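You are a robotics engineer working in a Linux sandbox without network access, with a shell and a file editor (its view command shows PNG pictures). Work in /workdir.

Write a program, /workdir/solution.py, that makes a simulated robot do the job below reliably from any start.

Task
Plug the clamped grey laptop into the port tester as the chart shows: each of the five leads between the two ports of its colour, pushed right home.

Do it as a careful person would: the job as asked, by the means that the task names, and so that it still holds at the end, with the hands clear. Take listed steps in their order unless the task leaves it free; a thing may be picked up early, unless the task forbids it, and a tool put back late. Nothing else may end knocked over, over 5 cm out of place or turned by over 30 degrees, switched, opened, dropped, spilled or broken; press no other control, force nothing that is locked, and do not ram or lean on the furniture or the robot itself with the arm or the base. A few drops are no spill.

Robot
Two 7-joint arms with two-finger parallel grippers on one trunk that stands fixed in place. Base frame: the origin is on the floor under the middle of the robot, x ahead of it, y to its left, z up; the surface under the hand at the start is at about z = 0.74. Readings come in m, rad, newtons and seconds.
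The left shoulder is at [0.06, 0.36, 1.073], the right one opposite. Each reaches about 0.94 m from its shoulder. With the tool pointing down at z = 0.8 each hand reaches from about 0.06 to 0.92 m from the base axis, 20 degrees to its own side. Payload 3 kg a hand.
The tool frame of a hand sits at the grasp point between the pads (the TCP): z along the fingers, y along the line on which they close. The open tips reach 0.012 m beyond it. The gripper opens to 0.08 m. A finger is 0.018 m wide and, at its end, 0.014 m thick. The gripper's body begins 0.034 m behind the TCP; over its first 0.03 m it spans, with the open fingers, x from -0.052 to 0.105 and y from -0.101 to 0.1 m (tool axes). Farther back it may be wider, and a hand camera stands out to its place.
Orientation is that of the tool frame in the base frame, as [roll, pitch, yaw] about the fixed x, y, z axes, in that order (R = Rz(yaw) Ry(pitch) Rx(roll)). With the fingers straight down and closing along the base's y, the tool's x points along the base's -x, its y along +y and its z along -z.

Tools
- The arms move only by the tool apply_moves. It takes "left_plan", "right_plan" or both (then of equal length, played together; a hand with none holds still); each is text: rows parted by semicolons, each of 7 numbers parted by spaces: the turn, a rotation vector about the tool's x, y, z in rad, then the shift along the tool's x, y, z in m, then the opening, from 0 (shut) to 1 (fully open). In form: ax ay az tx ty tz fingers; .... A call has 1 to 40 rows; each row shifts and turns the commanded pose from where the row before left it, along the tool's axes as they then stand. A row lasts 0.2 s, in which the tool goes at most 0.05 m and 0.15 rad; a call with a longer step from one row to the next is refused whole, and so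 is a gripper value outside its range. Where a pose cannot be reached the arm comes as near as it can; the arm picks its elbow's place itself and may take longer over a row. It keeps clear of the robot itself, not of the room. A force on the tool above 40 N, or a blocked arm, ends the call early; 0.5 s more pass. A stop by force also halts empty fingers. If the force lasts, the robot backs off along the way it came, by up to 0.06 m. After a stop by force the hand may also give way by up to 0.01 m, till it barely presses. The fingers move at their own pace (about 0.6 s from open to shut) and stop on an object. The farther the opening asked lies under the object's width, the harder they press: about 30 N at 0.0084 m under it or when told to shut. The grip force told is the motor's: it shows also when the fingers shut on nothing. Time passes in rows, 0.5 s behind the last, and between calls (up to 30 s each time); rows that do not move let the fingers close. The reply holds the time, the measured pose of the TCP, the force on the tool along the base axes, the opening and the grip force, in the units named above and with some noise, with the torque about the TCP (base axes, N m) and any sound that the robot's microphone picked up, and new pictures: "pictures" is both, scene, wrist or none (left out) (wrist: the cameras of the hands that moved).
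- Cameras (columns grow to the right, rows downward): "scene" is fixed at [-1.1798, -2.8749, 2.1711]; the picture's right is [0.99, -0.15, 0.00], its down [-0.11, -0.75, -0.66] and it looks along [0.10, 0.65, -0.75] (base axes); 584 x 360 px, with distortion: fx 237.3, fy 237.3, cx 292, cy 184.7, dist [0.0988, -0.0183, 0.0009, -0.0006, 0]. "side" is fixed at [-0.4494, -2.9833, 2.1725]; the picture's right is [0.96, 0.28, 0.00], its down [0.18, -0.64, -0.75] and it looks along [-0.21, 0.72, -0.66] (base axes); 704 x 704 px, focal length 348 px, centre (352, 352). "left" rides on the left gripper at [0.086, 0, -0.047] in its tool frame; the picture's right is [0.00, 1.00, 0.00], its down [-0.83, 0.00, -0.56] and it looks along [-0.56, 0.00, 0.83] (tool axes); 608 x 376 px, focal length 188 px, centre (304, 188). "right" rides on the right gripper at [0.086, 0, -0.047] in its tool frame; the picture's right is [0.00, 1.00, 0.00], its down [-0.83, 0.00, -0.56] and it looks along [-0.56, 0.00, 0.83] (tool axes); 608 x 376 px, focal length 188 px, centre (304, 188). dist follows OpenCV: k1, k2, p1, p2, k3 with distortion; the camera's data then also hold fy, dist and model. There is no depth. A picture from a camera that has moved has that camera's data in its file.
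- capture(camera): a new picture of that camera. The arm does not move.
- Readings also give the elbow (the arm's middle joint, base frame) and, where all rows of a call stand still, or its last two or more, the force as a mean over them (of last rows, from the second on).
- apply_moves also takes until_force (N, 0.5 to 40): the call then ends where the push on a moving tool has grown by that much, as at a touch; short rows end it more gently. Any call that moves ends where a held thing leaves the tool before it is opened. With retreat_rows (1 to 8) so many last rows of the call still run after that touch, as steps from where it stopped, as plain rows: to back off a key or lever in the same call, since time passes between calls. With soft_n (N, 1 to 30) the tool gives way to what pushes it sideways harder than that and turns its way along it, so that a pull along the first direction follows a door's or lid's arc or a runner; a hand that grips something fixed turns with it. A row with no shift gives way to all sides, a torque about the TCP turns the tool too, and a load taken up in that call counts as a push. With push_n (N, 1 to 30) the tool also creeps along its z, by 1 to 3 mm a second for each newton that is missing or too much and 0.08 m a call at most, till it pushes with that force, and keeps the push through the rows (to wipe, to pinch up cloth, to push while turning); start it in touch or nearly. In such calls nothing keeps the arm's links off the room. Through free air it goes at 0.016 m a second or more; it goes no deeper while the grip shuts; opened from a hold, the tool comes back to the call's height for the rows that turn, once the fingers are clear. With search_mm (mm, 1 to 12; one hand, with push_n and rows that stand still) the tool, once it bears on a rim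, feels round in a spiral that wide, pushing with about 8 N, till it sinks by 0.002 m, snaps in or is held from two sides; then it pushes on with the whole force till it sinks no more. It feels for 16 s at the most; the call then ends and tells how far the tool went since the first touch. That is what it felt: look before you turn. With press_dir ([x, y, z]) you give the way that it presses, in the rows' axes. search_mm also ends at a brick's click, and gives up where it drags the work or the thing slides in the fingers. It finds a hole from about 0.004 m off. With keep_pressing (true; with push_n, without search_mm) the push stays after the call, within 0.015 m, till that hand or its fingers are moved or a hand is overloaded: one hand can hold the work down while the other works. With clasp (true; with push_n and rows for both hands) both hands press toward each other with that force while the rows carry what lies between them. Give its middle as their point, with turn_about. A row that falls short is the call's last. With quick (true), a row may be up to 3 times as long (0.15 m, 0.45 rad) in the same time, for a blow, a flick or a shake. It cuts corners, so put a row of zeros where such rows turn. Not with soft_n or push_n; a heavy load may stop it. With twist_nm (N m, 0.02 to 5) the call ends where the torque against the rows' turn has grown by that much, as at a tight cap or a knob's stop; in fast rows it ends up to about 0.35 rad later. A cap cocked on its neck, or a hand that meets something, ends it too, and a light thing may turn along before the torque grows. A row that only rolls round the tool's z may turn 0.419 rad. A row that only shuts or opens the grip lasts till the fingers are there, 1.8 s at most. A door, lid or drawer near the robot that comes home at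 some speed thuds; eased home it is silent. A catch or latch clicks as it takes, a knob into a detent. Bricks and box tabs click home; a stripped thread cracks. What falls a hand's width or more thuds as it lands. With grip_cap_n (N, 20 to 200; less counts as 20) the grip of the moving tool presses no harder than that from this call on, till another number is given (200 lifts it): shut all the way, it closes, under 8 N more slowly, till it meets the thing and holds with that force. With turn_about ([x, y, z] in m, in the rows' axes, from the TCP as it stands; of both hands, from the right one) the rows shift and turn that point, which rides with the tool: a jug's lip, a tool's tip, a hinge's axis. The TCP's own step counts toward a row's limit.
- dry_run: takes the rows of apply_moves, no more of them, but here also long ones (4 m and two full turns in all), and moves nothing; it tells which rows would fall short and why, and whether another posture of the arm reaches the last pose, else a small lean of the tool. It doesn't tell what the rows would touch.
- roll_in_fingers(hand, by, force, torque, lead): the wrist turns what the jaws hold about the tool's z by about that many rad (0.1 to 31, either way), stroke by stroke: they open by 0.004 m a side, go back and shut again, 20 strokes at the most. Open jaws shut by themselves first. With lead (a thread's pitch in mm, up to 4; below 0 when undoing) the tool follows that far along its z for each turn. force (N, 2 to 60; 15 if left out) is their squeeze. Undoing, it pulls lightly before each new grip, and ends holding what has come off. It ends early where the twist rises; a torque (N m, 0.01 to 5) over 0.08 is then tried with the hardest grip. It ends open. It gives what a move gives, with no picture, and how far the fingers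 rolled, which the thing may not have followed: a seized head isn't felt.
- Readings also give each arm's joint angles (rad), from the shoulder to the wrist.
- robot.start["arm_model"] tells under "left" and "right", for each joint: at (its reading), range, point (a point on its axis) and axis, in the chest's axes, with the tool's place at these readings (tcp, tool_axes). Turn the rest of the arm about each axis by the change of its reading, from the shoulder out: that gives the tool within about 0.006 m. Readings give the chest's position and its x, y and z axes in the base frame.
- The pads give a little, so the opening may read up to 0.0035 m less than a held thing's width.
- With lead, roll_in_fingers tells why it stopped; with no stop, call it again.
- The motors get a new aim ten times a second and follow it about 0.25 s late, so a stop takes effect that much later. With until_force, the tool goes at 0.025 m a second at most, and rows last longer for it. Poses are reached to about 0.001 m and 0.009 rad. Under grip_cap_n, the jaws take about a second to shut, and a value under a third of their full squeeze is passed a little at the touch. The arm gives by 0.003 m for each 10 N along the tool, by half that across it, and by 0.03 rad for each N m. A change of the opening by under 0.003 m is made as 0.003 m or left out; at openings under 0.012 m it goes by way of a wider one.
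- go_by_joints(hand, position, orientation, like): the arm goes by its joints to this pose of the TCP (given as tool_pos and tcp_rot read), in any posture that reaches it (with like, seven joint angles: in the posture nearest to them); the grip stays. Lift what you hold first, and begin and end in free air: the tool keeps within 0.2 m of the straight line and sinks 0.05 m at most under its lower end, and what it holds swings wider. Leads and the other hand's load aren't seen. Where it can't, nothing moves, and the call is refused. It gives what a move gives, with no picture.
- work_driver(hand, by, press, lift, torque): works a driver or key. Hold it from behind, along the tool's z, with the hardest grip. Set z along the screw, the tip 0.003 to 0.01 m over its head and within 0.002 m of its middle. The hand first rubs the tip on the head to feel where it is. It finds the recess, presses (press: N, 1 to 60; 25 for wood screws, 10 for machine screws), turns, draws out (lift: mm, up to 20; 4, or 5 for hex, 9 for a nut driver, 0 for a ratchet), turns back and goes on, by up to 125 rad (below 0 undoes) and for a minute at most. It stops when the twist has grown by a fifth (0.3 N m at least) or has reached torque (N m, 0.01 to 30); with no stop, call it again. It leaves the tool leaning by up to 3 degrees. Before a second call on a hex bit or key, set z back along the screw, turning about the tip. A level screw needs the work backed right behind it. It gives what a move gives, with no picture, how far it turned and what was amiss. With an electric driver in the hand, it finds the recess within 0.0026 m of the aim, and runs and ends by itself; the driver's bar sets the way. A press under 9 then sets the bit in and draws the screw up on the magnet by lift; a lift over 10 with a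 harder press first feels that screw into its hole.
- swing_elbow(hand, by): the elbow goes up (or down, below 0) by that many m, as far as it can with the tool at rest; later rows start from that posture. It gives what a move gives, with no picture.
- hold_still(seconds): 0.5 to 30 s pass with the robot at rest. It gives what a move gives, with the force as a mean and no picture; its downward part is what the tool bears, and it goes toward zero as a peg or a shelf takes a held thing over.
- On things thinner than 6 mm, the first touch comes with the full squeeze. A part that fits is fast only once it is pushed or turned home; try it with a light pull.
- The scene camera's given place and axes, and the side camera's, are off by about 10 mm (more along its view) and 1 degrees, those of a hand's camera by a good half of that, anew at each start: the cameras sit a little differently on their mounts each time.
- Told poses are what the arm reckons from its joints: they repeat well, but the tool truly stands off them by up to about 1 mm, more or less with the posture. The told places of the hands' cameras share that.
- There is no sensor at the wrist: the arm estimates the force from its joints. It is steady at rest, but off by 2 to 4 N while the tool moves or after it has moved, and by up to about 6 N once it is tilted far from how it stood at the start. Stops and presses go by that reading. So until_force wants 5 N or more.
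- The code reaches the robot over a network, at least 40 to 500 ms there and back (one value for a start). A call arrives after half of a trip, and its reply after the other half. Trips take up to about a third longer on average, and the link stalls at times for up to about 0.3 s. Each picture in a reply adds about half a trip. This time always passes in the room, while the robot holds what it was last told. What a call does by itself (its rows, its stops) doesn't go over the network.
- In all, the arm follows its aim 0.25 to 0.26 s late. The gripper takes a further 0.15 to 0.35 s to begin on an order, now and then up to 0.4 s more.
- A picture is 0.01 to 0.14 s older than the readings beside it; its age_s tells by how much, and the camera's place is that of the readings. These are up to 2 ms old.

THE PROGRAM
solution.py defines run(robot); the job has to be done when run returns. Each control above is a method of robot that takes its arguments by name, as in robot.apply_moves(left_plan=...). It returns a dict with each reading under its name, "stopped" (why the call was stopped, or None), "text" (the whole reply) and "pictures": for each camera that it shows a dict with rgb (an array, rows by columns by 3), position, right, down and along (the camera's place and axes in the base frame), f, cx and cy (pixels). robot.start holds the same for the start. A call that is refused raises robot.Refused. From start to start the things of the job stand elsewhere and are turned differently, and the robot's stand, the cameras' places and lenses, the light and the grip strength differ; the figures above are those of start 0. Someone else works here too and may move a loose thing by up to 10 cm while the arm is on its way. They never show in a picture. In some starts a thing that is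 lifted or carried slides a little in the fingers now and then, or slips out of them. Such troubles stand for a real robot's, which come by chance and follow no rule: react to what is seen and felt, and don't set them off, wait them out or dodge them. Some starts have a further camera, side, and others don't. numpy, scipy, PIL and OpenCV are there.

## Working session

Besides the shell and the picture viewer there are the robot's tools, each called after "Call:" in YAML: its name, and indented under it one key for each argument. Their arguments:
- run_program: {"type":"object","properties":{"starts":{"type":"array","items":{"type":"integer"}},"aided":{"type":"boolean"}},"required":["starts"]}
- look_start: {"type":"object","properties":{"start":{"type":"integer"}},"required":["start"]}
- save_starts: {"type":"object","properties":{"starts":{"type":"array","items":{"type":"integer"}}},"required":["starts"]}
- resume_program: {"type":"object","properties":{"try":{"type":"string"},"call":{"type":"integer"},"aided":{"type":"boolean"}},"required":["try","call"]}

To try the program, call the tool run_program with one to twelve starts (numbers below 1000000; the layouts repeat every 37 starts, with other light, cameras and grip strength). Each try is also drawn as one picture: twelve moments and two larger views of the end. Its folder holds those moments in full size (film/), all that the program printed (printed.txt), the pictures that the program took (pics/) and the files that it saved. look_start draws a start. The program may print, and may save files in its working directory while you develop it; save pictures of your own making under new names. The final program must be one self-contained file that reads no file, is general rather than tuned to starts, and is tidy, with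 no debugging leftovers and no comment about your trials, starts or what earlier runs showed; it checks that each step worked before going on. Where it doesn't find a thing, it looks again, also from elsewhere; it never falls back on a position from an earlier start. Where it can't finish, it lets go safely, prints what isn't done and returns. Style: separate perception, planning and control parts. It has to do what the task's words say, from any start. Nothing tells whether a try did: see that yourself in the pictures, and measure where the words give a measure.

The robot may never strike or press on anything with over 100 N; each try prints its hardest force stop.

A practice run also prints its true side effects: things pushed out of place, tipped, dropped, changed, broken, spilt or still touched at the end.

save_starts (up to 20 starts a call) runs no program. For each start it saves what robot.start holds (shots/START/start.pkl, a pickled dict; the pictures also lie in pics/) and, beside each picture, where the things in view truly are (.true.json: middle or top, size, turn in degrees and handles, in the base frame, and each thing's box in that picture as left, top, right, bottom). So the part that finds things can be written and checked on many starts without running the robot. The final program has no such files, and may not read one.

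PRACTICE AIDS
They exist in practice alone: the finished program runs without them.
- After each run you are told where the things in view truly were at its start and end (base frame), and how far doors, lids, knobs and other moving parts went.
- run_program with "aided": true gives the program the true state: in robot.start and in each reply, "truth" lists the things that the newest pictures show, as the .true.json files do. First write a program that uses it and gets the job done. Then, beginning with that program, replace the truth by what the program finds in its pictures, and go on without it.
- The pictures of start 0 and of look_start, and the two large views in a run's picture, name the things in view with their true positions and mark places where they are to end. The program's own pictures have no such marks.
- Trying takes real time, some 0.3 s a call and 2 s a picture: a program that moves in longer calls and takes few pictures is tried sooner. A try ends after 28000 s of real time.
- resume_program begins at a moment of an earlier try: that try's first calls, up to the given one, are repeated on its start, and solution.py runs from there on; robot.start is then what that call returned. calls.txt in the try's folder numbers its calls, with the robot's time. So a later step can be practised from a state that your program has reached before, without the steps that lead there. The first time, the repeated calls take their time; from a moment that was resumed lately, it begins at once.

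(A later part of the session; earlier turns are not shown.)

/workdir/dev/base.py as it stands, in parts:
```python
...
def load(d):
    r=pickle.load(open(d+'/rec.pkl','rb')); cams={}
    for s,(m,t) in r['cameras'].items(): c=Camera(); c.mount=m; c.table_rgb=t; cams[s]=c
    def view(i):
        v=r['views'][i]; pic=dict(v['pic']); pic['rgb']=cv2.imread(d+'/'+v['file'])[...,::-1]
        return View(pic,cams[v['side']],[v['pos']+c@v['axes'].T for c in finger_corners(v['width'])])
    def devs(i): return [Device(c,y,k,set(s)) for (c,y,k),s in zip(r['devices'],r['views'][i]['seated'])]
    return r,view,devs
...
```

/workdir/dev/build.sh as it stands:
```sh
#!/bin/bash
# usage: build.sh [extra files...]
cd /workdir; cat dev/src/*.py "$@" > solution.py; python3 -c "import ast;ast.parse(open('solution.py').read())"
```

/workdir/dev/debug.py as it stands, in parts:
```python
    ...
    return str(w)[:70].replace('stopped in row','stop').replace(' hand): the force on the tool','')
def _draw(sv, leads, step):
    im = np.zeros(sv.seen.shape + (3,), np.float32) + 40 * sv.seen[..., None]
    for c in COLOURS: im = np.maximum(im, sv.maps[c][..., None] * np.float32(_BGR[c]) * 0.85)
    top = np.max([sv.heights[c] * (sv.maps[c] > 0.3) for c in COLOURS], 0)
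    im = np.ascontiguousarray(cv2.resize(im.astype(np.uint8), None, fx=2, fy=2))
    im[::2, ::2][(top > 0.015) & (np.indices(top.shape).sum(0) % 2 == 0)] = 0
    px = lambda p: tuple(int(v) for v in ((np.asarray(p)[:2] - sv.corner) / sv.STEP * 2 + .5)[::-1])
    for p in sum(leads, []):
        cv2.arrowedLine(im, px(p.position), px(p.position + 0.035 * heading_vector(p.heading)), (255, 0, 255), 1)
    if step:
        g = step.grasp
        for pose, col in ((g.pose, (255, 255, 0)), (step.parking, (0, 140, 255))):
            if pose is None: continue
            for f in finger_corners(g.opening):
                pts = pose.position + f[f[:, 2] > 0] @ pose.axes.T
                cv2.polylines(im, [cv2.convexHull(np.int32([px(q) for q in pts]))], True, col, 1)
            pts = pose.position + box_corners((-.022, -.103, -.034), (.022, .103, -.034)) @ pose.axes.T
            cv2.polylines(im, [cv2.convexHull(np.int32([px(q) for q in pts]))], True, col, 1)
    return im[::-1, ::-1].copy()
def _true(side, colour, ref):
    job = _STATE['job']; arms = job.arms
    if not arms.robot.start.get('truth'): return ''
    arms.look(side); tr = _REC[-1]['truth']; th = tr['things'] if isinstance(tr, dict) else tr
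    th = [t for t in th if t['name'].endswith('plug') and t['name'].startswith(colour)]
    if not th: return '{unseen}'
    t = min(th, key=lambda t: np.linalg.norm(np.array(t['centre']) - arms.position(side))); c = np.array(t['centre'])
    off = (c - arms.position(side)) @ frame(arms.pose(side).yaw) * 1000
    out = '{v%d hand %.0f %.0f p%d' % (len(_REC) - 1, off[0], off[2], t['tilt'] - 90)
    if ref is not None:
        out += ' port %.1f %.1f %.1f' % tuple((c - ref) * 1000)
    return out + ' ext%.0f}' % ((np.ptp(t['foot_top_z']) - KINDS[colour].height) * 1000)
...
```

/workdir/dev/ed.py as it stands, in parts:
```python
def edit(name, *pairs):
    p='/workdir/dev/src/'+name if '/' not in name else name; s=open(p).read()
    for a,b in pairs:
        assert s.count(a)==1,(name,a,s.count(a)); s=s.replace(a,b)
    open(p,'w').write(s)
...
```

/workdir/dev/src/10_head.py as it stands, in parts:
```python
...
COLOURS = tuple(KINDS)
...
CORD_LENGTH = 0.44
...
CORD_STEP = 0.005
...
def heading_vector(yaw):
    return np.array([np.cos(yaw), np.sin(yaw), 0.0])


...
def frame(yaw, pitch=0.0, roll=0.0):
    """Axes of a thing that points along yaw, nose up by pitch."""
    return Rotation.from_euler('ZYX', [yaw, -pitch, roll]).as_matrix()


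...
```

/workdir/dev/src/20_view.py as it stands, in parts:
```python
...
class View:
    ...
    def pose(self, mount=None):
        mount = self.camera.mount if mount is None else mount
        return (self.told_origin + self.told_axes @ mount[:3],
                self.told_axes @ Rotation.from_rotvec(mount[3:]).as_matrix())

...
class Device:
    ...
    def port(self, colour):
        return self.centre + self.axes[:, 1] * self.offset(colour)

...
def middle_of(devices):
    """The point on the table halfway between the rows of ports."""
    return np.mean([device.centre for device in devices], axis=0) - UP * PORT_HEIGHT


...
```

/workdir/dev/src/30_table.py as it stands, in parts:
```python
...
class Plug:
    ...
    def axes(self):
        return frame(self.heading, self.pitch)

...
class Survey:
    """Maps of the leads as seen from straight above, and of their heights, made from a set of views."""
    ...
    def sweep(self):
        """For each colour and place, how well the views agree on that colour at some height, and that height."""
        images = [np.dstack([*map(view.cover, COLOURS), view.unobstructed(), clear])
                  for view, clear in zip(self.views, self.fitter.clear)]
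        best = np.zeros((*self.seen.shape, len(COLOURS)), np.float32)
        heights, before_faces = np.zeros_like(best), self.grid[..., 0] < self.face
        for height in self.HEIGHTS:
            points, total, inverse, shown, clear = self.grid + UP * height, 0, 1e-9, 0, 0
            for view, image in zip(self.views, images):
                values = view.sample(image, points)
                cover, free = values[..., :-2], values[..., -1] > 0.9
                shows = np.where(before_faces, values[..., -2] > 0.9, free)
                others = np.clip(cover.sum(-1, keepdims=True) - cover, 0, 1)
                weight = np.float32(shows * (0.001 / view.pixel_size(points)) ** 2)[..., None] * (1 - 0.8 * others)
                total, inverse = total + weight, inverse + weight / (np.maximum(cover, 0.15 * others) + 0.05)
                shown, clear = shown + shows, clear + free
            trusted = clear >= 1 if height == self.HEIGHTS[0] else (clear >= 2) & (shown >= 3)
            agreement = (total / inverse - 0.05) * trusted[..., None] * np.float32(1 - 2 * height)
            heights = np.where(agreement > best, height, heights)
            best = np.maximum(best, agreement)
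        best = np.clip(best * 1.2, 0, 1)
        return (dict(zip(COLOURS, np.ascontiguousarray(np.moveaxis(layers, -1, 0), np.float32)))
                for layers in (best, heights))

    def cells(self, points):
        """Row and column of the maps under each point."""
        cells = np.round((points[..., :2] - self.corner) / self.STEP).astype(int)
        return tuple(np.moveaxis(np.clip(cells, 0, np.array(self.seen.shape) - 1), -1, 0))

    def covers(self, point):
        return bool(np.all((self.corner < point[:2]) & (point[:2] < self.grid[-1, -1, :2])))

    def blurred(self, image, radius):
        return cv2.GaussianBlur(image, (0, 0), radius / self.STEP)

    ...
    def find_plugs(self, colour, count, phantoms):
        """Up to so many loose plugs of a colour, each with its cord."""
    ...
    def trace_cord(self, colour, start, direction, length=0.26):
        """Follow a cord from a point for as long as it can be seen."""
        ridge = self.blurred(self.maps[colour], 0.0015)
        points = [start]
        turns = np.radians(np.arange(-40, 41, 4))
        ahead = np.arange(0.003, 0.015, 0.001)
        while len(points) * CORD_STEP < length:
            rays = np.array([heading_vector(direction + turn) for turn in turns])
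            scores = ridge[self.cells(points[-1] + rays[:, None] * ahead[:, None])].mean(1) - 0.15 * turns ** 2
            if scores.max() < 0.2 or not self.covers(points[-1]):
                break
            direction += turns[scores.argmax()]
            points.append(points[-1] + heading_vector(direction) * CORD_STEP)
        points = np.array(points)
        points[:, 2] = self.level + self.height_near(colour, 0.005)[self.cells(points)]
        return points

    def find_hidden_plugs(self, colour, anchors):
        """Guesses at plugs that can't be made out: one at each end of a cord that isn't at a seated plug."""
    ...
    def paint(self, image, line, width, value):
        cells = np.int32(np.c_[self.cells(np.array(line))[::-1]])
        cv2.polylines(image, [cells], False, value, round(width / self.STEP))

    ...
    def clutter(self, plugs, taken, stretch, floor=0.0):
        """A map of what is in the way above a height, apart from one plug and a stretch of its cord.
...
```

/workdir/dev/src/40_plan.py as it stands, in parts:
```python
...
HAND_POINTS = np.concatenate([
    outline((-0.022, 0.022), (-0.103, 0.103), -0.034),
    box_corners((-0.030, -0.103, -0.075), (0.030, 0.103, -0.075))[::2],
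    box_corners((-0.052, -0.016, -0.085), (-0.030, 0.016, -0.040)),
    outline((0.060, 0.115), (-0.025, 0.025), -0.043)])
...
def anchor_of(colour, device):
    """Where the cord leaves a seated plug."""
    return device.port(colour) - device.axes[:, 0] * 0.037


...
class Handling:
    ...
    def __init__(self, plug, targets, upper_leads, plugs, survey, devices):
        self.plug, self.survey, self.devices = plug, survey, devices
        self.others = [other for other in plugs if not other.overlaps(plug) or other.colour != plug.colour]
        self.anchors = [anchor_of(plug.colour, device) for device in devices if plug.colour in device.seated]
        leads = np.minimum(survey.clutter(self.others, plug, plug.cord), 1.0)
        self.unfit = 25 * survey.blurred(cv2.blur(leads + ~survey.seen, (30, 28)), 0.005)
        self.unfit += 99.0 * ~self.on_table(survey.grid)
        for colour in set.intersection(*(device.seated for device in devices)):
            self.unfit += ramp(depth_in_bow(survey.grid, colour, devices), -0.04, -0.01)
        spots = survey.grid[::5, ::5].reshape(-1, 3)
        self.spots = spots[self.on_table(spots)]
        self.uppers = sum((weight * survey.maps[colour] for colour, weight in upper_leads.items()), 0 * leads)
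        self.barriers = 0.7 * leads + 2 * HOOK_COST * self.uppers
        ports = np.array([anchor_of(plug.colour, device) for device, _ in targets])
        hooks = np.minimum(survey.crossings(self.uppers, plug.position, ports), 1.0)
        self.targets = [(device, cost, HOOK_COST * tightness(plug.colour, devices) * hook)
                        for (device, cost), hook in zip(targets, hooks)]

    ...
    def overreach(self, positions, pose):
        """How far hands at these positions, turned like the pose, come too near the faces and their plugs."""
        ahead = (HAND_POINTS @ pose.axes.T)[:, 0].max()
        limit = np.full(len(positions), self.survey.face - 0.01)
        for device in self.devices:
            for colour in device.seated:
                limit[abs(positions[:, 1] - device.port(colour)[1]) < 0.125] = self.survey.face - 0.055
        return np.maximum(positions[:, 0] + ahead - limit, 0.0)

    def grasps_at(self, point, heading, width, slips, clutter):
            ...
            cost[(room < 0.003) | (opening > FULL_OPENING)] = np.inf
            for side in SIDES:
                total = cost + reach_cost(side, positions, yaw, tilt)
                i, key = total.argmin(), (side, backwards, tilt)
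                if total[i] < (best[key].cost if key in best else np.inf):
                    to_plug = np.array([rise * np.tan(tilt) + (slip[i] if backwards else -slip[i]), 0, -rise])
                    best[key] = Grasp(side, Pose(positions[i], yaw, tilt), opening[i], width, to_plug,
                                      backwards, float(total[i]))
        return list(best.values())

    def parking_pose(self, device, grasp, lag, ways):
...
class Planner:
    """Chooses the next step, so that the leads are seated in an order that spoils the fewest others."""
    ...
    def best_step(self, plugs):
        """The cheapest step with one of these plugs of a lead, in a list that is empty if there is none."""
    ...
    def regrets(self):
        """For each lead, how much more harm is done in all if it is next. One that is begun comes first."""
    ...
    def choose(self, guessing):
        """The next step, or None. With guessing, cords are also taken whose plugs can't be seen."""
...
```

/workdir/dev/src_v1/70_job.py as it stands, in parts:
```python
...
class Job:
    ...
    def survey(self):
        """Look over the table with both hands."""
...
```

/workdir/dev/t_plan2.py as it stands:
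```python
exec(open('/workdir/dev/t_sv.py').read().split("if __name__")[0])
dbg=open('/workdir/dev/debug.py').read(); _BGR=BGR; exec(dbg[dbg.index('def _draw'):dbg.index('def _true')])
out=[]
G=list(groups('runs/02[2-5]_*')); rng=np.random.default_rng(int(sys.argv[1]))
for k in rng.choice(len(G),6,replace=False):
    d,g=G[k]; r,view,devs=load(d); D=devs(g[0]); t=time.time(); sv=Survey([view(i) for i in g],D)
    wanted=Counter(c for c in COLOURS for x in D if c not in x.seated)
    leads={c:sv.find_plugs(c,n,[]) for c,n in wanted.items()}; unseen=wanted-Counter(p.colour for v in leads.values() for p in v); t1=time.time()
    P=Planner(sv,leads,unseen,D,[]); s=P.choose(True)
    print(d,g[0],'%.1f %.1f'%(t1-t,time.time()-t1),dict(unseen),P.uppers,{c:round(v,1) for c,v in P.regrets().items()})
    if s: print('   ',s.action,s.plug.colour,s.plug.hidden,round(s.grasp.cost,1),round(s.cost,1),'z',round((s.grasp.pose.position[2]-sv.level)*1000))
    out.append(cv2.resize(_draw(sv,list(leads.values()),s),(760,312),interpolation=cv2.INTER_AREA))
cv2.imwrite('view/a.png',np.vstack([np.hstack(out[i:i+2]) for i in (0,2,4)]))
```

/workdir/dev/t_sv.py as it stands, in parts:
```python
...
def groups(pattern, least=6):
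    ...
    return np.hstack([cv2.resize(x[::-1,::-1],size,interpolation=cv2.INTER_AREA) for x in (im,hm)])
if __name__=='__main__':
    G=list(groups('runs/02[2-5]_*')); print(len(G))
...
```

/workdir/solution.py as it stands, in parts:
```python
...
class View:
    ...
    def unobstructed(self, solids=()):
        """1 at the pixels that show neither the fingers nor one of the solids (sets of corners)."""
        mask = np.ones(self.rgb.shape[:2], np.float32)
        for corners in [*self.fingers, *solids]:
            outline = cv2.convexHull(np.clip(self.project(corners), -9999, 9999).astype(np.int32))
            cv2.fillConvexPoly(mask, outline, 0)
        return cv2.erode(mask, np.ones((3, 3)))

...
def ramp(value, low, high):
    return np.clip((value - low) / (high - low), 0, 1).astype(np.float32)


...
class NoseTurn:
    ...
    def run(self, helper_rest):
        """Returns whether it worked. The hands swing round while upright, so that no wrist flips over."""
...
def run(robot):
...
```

```bash
cd /workdir; cat dev/ed.py; cat > /tmp/e1.py <<'EOF'
exec(open('/workdir/dev/ed.py').read())
edit('30_table.py',
 ("""        images = [np.dstack([*map(view.cover, COLOURS), view.unobstructed(), clear])
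                  for view, clear in zip(self.views, self.fitter.clear)]
""","""        covers = [cv2.GaussianBlur(np.dstack([*map(view.cover, COLOURS)]), (0, 0), 0.5) for view in self.views]
        images = [np.dstack([np.minimum(1.7 * cover, 1), view.unobstructed(), clear])
                  for cover, view, clear in zip(covers, self.views, self.fitter.clear)]
"""),
 ("best = np.clip(best * 1.2, 0, 1)","best = ramp(best, 0.2, 0.87)"))
edit('10_head.py',
 ("""    return Rotation.from_euler('ZYX', [yaw, -pitch, roll]).as_matrix()
""","""    (cos_yaw, cos_pitch, cos_roll), (sin_yaw, sin_pitch, sin_roll) = np.cos([yaw, pitch, roll]), np.sin([yaw, pitch, roll])
    ahead = np.array([cos_yaw * cos_pitch, sin_yaw * cos_pitch, sin_pitch])
    left = np.array([-sin_yaw, cos_yaw, 0.0])
    above = np.array([-cos_yaw * sin_pitch, -sin_yaw * sin_pitch, cos_pitch])
    return np.array([ahead, cos_roll * left + sin_roll * above, cos_roll * above - sin_roll * left]).T
"""))
EOF
python3 /tmp/e1.py; dev/build.sh; python3 - <<'EOF'
exec(open('/workdir/solution.py').read())
for a in np.random.default_rng(0).normal(size=(3,3)):
    print(abs(frame(*a)-Rotation.from_euler('ZYX',[a[0],-a[1],a[2]]).as_matrix()).max())
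EOF
cat dev/base.py; cat > /tmp/prof.py <<'EOF'
import cProfile,pstats,sys
sys.argv=['x','0']
cProfile.run(open('/workdir/dev/t_plan2.py').read(),'/tmp/p.out')
pstats.Stats('/tmp/p.out').sort_stats('cumtime').print_stats(28)
EOF
OMP_NUM_THREADS=1 python3 /tmp/prof.py | cut -c1-170
```

```text
def edit(name, *pairs):
    p='/workdir/dev/src/'+name if '/' not in name else name; s=open(p).read()
    for a,b in pairs:
        assert s.count(a)==1,(name,a,s.count(a)); s=s.replace(a,b)
    open(p,'w').write(s)
def between(name, a, b, new):
    p='/workdir/dev/src/'+name; s=open(p).read(); i=s.index(a); j=s.index(b,i) if b else len(s)
    open(p,'w').write(s[:i]+new+s[j:])
3.3306690738754696e-16
1.1102230246251565e-16
1.1102230246251565e-16
exec(open('/workdir/dev/lib.py').read())
import re,os
def load(d):
    r=pickle.load(open(d+'/rec.pkl','rb')); cams={}
    for s,(m,t) in r['cameras'].items(): c=Camera(); c.mount=m; c.table_rgb=t; cams[s]=c
    def view(i):
        v=r['views'][i]; pic=dict(v['pic']); pic['rgb']=cv2.imread(d+'/'+v['file'])[...,::-1]
        return View(pic,cams[v['side']],[v['pos']+c@v['axes'].T for c in finger_corners(v['width'])])
    def devs(i): return [Device(c,y,k,set(s)) for (c,y,k),s in zip(r['devices'],r['views'][i]['seated'])]
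    return r,view,devs
def samples(pattern, stages=('grip','carried')):
    out=[]
    for d in sorted(glob.glob(pattern)):
        if not os.path.exists(d+'/rec.pkl'): continue
        colour=None; act=None
        for line in open(d+'/log.txt'):
            m=re.match(r'\s+(insert|park|drag) (\w+) ',line)
            if m: act,colour=m.groups()
            m=re.match(r'\s*[\d.]+ (\w+) .*\{v(\d+) hand (\S+) (\S+) p(\S+)',line)
            if m and m[1] in stages and act!='drag' and abs(float(m[3]))<20:
                out.append((d,int(m[2]),colour,m[1],float(m[3]),float(m[4]),float(m[5])))
    return out
runs/023_start10 224 5.0 3.1 {} {'red': {}, 'white': {'blue': 0.3}, 'green': {'yellow': 0.3, 'red': 1.0}} {'red': 0.0, 'white': 0.0, 'green': 0.0}
    insert red False 0.7 0.9 z 15
runs/024_start26 64 6.9 0.5 {'green': 1} {'red': {'yellow': 0.3, 'blue': 0.3}, 'white': {'red': 1.0}, 'green': {'yellow': 0.3, 'blue': 0.3}} {'red': np.float64(0.0), 'whi
    insert red False 0.0 0.0 z 12
runs/024_start12 197 6.9 6.7 {} {'white': {'yellow': 0.3}, 'green': {'white': 1.0}} {'white': 0.0, 'green': np.float64(14.0)}
    drag green False 0.3 18.3 z 12
runs/023_start10 377 5.6 0.4 {'white': 1} {'white': {'blue': 0.3}} {'white': 0.0}
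    insert white False 0.2 0.9 z 14
runs/022_start12 238 3.6 0.7 {} {'white': {'green': 0.3}} {'white': 0.0}
    insert white False 3.2 4.4 z 13
runs/025_start0 372 2.6 2.6 {} {'yellow': {'blue': 0.3, 'red': 0.3, 'green': 0.3}} {'yellow': 0.0}
    drag yellow False 1.5 8.4 z 25
Sat Jan  2 03:22:08 2027    /tmp/p.out

         9029644 function calls (9013126 primitive calls) in 45.632 seconds

   Ordered by: cumulative time
   List reduced from 2652 to 28 due to restriction <28>

   ncalls  tottime  percall  cumtime  percall filename:lineno(function)
    531/1    0.009    0.000   45.740   45.740 {built-in method builtins.exec}
       11    0.002    0.000   16.447    1.495 /workdir/dev/src/30_table.py:223(find_plugs)
       55    0.005    0.000   16.344    0.297 /workdir/dev/src/30_table.py:146(fit_near)
        6    0.000    0.000   13.891    2.315 /workdir/dev/src/40_plan.py:359(choose)
        6    0.006    0.001   13.890    2.315 /workdir/dev/src/30_table.py:169(__init__)
       10    0.002    0.000   13.868    1.387 /workdir/dev/src/40_plan.py:318(best_step)
       60    0.005    0.000   13.807    0.230 /workdir/dev/src/40_plan.py:320(cheapest)
     3562    0.391    0.000   13.466    0.004 /workdir/dev/src/30_table.py:90(match)
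    23393    0.013    0.000   13.172    0.001 {built-in method builtins.max}
      310    0.000    0.000   13.164    0.042 /workdir/dev/src/30_table.py:58(best_of)
        6    3.094    0.516   11.825    1.971 /workdir/dev/src/30_table.py:182(sweep)
      562    0.006    0.000   10.721    0.019 /workdir/dev/src/40_plan.py:279(steps_by_cord)
    71676    0.167    0.000    9.901    0.000 /workdir/dev/src/20_view.py:46(sample)
     2797    0.016    0.000    9.619    0.003 /workdir/dev/src/30_table.py:152(<genexpr>)
      623    0.923    0.001    8.888    0.014 /workdir/dev/src/40_plan.py:232(parking_pose)
    22856    7.006    0.000    7.006    0.000 {matchTemplate}
    72316    5.712    0.000    6.280    0.000 /workdir/dev/src/20_view.py:36(project)
   175792    5.191    0.000    5.191    0.000 {method 'reduce' of 'numpy.ufunc' objects}
       60    1.238    0.021    4.478    0.075 /workdir/dev/src/40_plan.py:197(grasps_at)
    26166    0.998    0.000    3.944    0.000 /workdir/dev/src/40_plan.py:188(overreach)
      850    0.002    0.000    3.537    0.004 /workdir/dev/src/30_table.py:156(<genexpr>)
   390238    2.784    0.000    3.482    0.000 /workdir/dev/src/10_head.py:92(frame)
      182    0.002    0.000    3.068    0.017 /workdir/dev/src/40_plan.py:263(steps_by_body)
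    71676    2.937    0.000    2.937    0.000 {remap}
       85    0.128    0.002    2.809    0.033 /workdir/dev/src/30_table.py:109(refine)
    22108    0.664    0.000    2.747    0.000 /workdir/dev/src/20_view.py:51(pixel_size)
    34147    1.739    0.000    2.496    0.000 /workdir/dev/src/40_plan.py:60(reach_cost)
```

View /workdir/view/a.png

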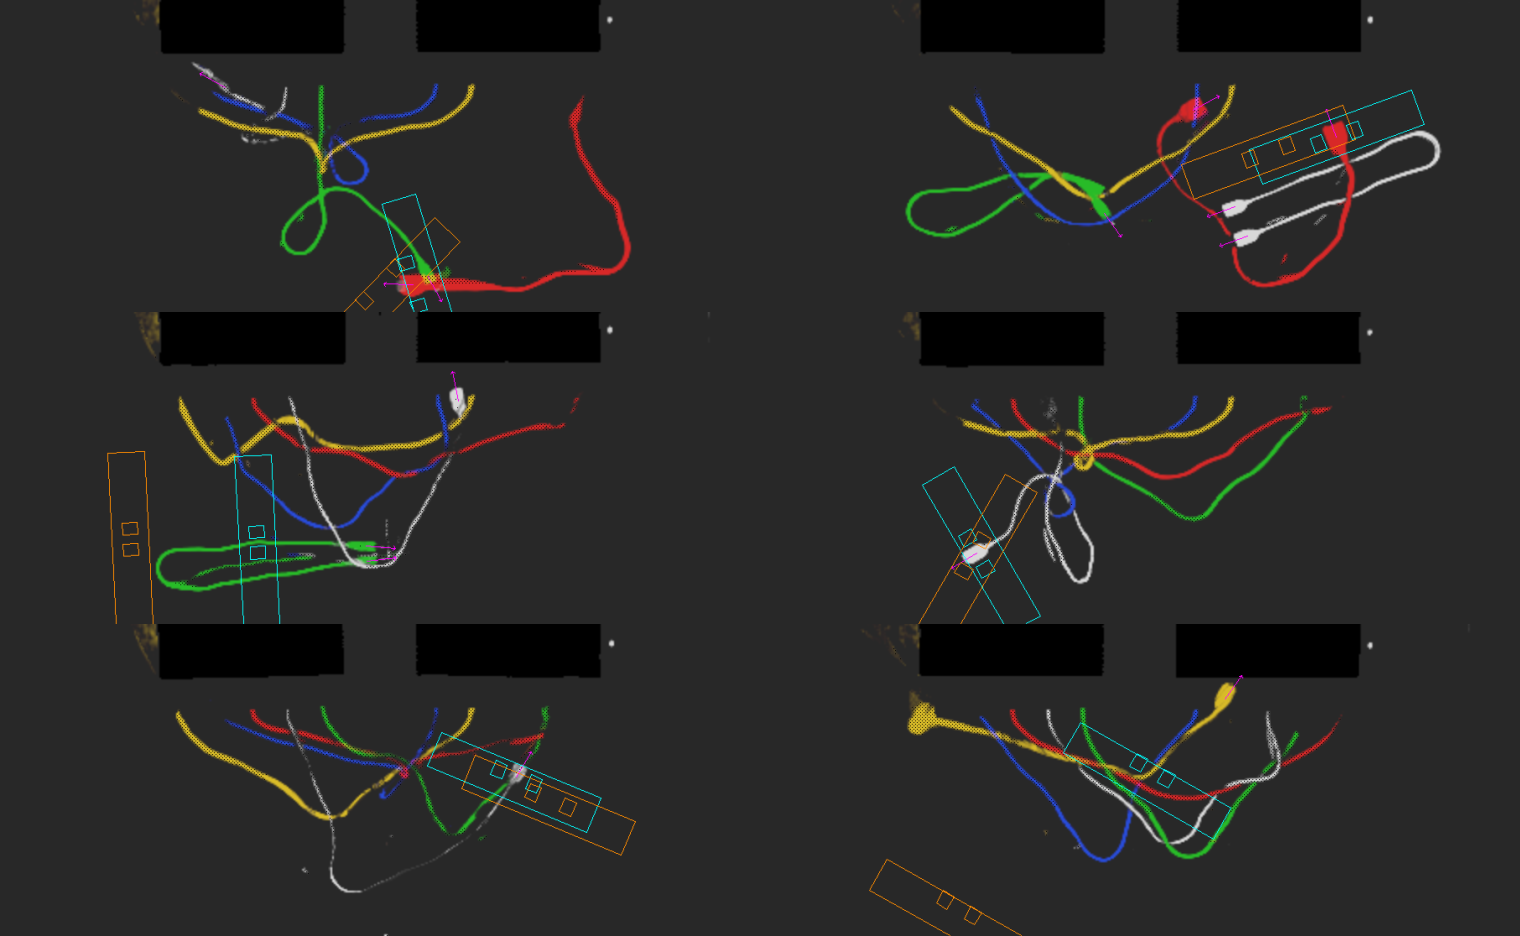

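```bash
cd /workdir; cat > dev/t_case.py <<'EOF'
exec(open('/workdir/dev/t_sv.py').read().split("if __name__")[0])
dbg=open('/workdir/dev/debug.py').read(); _BGR=BGR; exec(dbg[dbg.index('def _draw'):dbg.index('def _true')])
d=glob.glob('runs/'+sys.argv[1])[0]; first=int(sys.argv[2])
g=[g for _,g in groups(d) if g[0]<=first<=g[-1]+1][0]
r,view,devs=load(d); D=devs(g[0]); sv=Survey([view(i) for i in g],D)
wanted=Counter(c for c in COLOURS for x in D if c not in x.seated)
leads={c:sv.find_plugs(c,n,[]) for c,n in wanted.items()}; unseen=wanted-Counter(p.colour for v in leads.values() for p in v)
P=Planner(sv,leads,unseen,D,[]); mid=middle_of(D)
print(g,dict(unseen),P.uppers,{c:round(float(v),1) for c,v in P.regrets().items()})
def show(s): return '%s %s %s hid=%d at %s g%.1f c%.1f'%(s.action,s.plug.colour,s.grasp.side,s.plug.hidden,(s.grasp.pose.position-mid).round(3),s.grasp.cost,s.cost)
for c in leads:
    print(c,[((p.position-mid).round(3),round(p.quality,2),len(p.cord)) for p in leads[c]])
    for s in P.best_step(leads[c]): print('  ',show(s))
    anchors=[anchor_of(c,x) for x in D if c in x.seated]; H=sv.find_hidden_plugs(c,anchors)
    print('  hidden',[((p.position-mid).round(3),len(p.cord)) for p in H])
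    for s in P.best_step(H): print('  ',show(s))
s=P.choose(True); print(s and show(s))
cv2.imwrite('view/a.png',_draw(sv,list(leads.values()),s))
EOF
python3 dev/t_case.py 024_start12 197
```

```text
[197, 198, 199, 200, 201, 202, 203, 204] {} {'white': {'yellow': 0.3}, 'green': {'white': 1.0}} {'white': 0.0, 'green': 14.0}
white [(array([-0.046, -0.094,  0.009]), 0.71, 1)]
  hidden []
green [(array([-0.218,  0.017,  0.005]), 0.76, 52), (array([-0.236,  0.016,  0.005]), 0.66, 52)]
   drag green left hid=0 at [-0.214  0.146  0.012] g0.3 c4.3
  hidden [(array([-0.214,  0.148,  0.003]), 169), (array([-0.251,  0.102,  0.003]), 169), (array([-0.232,  0.091,  0.059]), 85), (array([-0.217,  0.035,  0.007]), 85)]
   drag green left hid=1 at [-0.214  0.145  0.012] g0.3 c6.5
drag green left hid=0 at [-0.214  0.146  0.012] g0.3 c18.3
```

```bash
cd /workdir; cat >> dev/t_case.py <<'EOF'
if len(sys.argv)>3: exec(open(sys.argv[3]).read())
EOF
cat > /tmp/x.py <<'EOF'
colour='white'; self=sv
ridge=self.blurred(self.maps[colour],0.0015)
directions = np.radians(np.arange(0, 180, 10))
lines = np.array([np.outer(np.arange(-0.01, 0.0101, 0.002), heading_vector(way)) for way in directions])
im=cv2.cvtColor(np.uint8(ridge*255),cv2.COLOR_GRAY2BGR)
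for _ in range(6):
    _, peak, _, (column, row) = cv2.minMaxLoc(ridge)
    seed = self.grid[row, column]
    direction = directions[ridge[self.cells(seed + lines)].mean(1).argmax()]
    forth, back = (self.trace_cord(colour, seed, direction + turn, CORD_LENGTH) for turn in (0, np.pi))
    piece = np.r_[back[:0:-1], forth]; print(peak,(seed-mid).round(3),len(piece),(piece[[0,-1]]-mid).round(3).tolist())
    self.paint(ridge, piece, 0.025, 0); self.paint(im,piece,0.002,(0,0,255))
cv2.imwrite('view/a.png',cv2.resize(im[::-1,::-1],None,fx=3,fy=3))
EOF
python3 dev/t_case.py 024_start12 197 /tmp/x.py | tail -6
```

```text
0.9999995827674866 [-0.04  -0.092  0.   ] 8 [[-0.031, -0.097, 0.007], [-0.064, -0.097, 0.009]]
0.9232119917869568 [ 0.038 -0.274  0.   ] 1 [[0.038, -0.274, 0.002], [0.038, -0.274, 0.002]]
0.9232119917869568 [ 0.038 -0.274  0.   ] 1 [[0.038, -0.274, 0.002], [0.038, -0.274, 0.002]]
0.9232119917869568 [ 0.038 -0.274  0.   ] 1 [[0.038, -0.274, 0.002], [0.038, -0.274, 0.002]]
0.9232119917869568 [ 0.038 -0.274  0.   ] 1 [[0.038, -0.274, 0.002], [0.038, -0.274, 0.002]]
0.9232119917869568 [ 0.038 -0.274  0.   ] 1 [[0.038, -0.274, 0.002], [0.038, -0.274, 0.002]]
```

View /workdir/view/a.png

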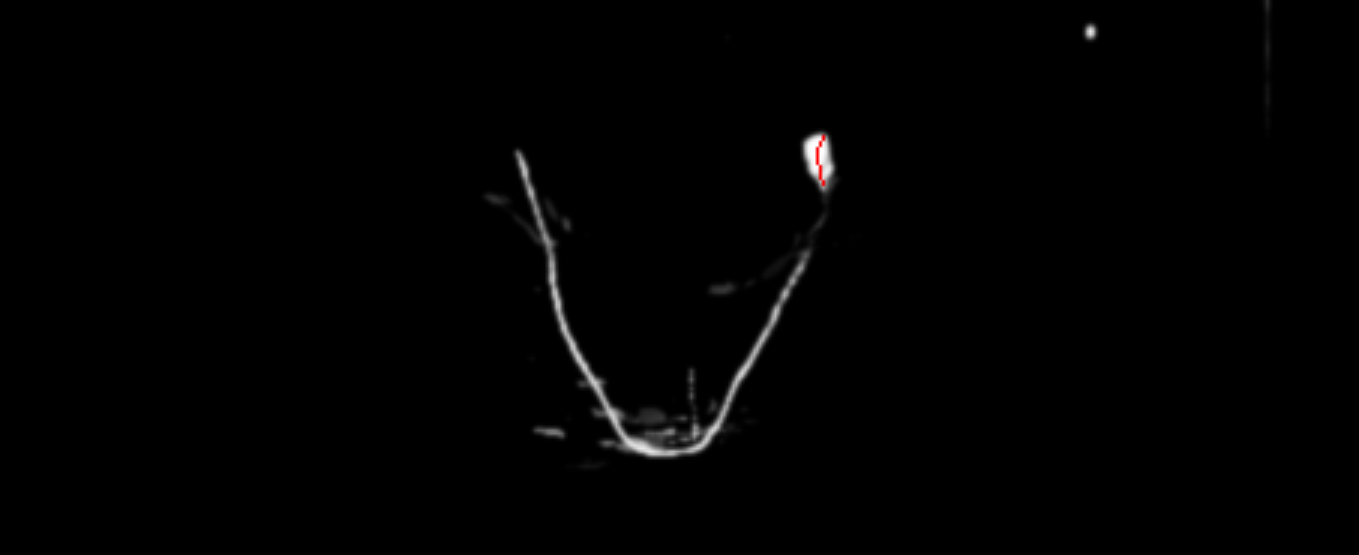

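```bash
cd /workdir; cat > /tmp/e2.py <<'EOF'
exec(open('/workdir/dev/ed.py').read())
edit('30_table.py',
 ("""        \"\"\"Follow a cord from a point for as long as it can be seen.\"\"\"
""","""        \"\"\"Follow a cord from a point for as long as it can be seen, across short hidden stretches.\"\"\"
"""),
 ("""        ahead = np.arange(0.003, 0.015, 0.001)
        while len(points) * CORD_STEP < length:
            rays = np.array([heading_vector(direction + turn) for turn in turns])
            scores = ridge[self.cells(points[-1] + rays[:, None] * ahead[:, None])].mean(1) - 0.15 * turns ** 2
            if scores.max() < 0.2 or not self.covers(points[-1]):
""","""        ahead = np.arange(0.003, 0.045, 0.001)
        while len(points) * CORD_STEP < length:
            rays = np.array([heading_vector(direction + turn) for turn in turns])
            seen = ridge[self.cells(points[-1] + rays[:, None] * ahead[:, None])]
            near, far = (part.mean(1) - 0.15 * turns ** 2 for part in np.split(seen, [12], axis=1))
            scores = near if near.max() > 0.2 else far
            if scores.max() < 0.2 or not self.covers(points[-1]):
"""),
 ("self.paint(ridge, piece, 0.025, 0)","self.paint(ridge, [*piece, piece[-1]], 0.025, 0)"))
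edit('40_plan.py',
 ("""        ahead = (HAND_POINTS @ pose.axes.T)[:, 0].max()
        limit = np.full(len(positions), self.survey.face - 0.01)
        for device in self.devices:
            for colour in device.seated:
                limit[abs(positions[:, 1] - device.port(colour)[1]) < 0.125] = self.survey.face - 0.055
        return np.maximum(positions[:, 0] + ahead - limit, 0.0)
""","""        ahead = (HAND_POINTS @ pose.axes[0]).max()
        by_plugs = (abs(positions[:, 1, None] - self.seated_ys) < 0.125).any(1)
        return np.maximum(positions[:, 0] + ahead - self.survey.face + np.where(by_plugs, 0.055, 0.01), 0.0)
"""),
 ("""        leads = np.minimum(survey.clutter(self.others, plug, plug.cord), 1.0)
""","""        self.seated_ys = np.array([device.port(colour)[1] for device in devices for colour in device.seated])
        leads = np.minimum(survey.clutter(self.others, plug, plug.cord), 1.0)
"""),
 ("""        return list(best.values())
""","""        least = min((grasp.cost for grasp in best.values()), default=0.0)
        return [grasp for grasp in best.values() if grasp.cost < least + 5]
"""))
EOF
python3 /tmp/e2.py; cat dev/lib.py | head; python3 dev/t_case.py 024_start12 197; (OMP_NUM_THREADS=1 python3 dev/t_plan2.py 1 | cut -c1-200 )
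```

```text
import glob,pickle,json,time,sys
for _f in sorted(glob.glob('/workdir/dev/src/*.py')): exec(compile(open(_f).read(),_f,'exec'))
BGR={'yellow':(0,220,255),'blue':(255,90,30),'red':(30,30,255),'white':(255,255,255),'green':(40,220,40)}
def true_plugs(truth):
    th=truth['things'] if isinstance(truth,dict) else truth
    return [(t['name'].split()[0],np.array(t['centre']),np.radians(t['yaw']+90),t.get('tilt'),t.get('foot_top_z')) for t in th if t['name'].endswith('plug')]
def draw_survey(sv,plugs):
    im=np.zeros(sv.seen.shape+(3,),np.float32)+40*sv.seen[...,None]
    for c in COLOURS: im=np.maximum(im,sv.maps[c][...,None]*np.float32(BGR[c])*0.8)
    im=np.ascontiguousarray(im.astype(np.uint8))
[197, 198, 199, 200, 201, 202, 203, 204] {} {'white': {'yellow': 0.3}, 'green': {'white': 1.0}} {'white': 0.0, 'green': 14.0}
white [(array([-0.046, -0.094,  0.009]), 0.71, 1)]
  hidden [(array([-0.121, -0.079,  0.042]), 75), (array([-0.121, -0.08 ,  0.042]), 74)]
   drag white left hid=1 at [-0.152 -0.063  0.055] g0.0 c5.2
green [(array([-0.218,  0.017,  0.005]), 0.76, 52), (array([-0.236,  0.016,  0.005]), 0.66, 52)]
   drag green left hid=0 at [-0.214  0.146  0.012] g0.3 c4.3
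  hidden [(array([-0.214,  0.148,  0.003]), 169), (array([-0.251,  0.102,  0.003]), 169), (array([-0.23 , -0.005,  0.016]), 105), (array([-0.217,  0.035,  0.007]), 105)]
   drag green left hid=1 at [-0.214  0.145  0.012] g0.3 c6.8
drag white left hid=1 at [-0.152 -0.063  0.055] g0.0 c5.2
runs/024_start7 44 8.3 2.6 {} {'red': {'yellow': 0.3, 'blue': 0.3}, 'white': {}, 'green': {'blue': 0.3}} {'red': np.float64(0.0), 'white': np.float64(11.9), 'green': np.float64(14.1)}
    drag red False 0.0 5.4 z 12
runs/024_start12 197 6.4 4.4 {} {'white': {'yellow': 0.3}, 'green': {'white': 1.0}} {'white': 0.0, 'green': np.float64(14.0)}
    drag white True 0.0 5.2 z 55
runs/025_start2 371 10.4 4.3 {'white': 1} {'blue': {'white': 1.0}, 'red': {'yellow': 0.3, 'white': 1.0}, 'white': {'blue': 1.0}} {'blue': np.float64(9.0), 'red': 0.0, 'white': 0.0}
    drag white True 0.0 5.6 z 65
runs/023_start4 372 5.4 2.2 {} {'white': {'blue': 0.3, 'green': 0.3}} {'white': 0.0}
    drag white False 0.3 6.6 z 12
runs/022_start32 110 6.2 2.2 {} {'red': {'yellow': 0.3, 'white': 0.3, 'green': 1.0}, 'green': {'yellow': 0.3, 'red': 1.0}} {'red': np.float64(9.0), 'green': 0.0}
    drag green False 4.0 8.9 z 23
runs/022_start12 222 3.4 0.4 {} {'white': {'green': 0.3}} {'white': 0.0}
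    insert white False 3.5 4.8 z 14
```

View /workdir/view/a.png

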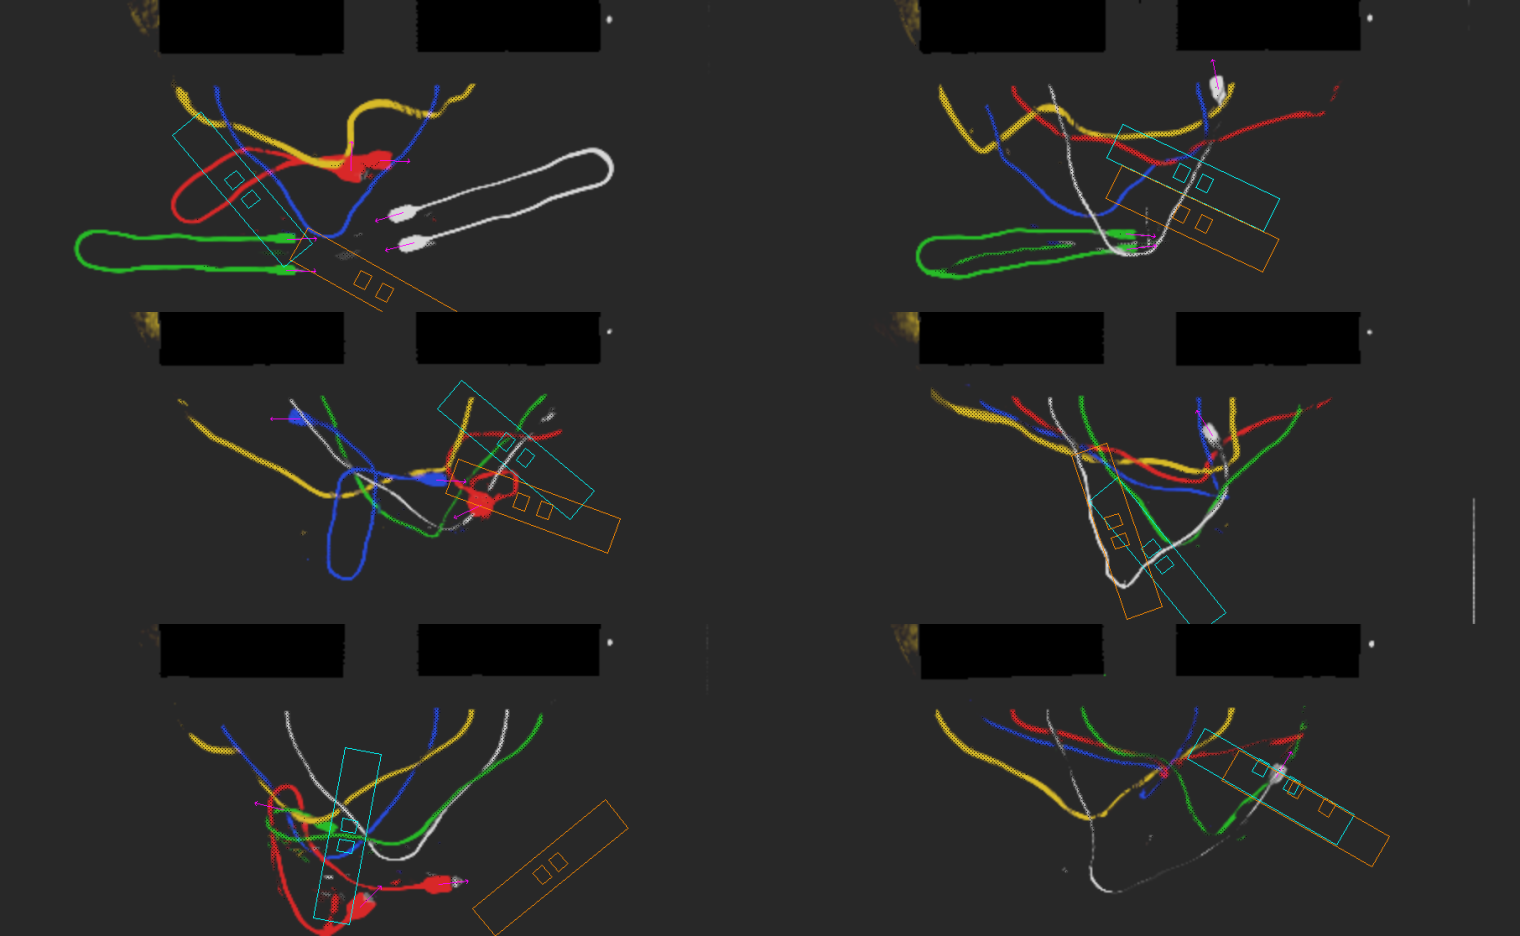

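```bash
cd /workdir; dev/build.sh dev/debug.py; cp -r dev/src dev/src_v5; df -h . | tail -1; du -sh runs
```

```text
/dev/vda        252G  8.9G   73G  11% /
7.2G	runs
```

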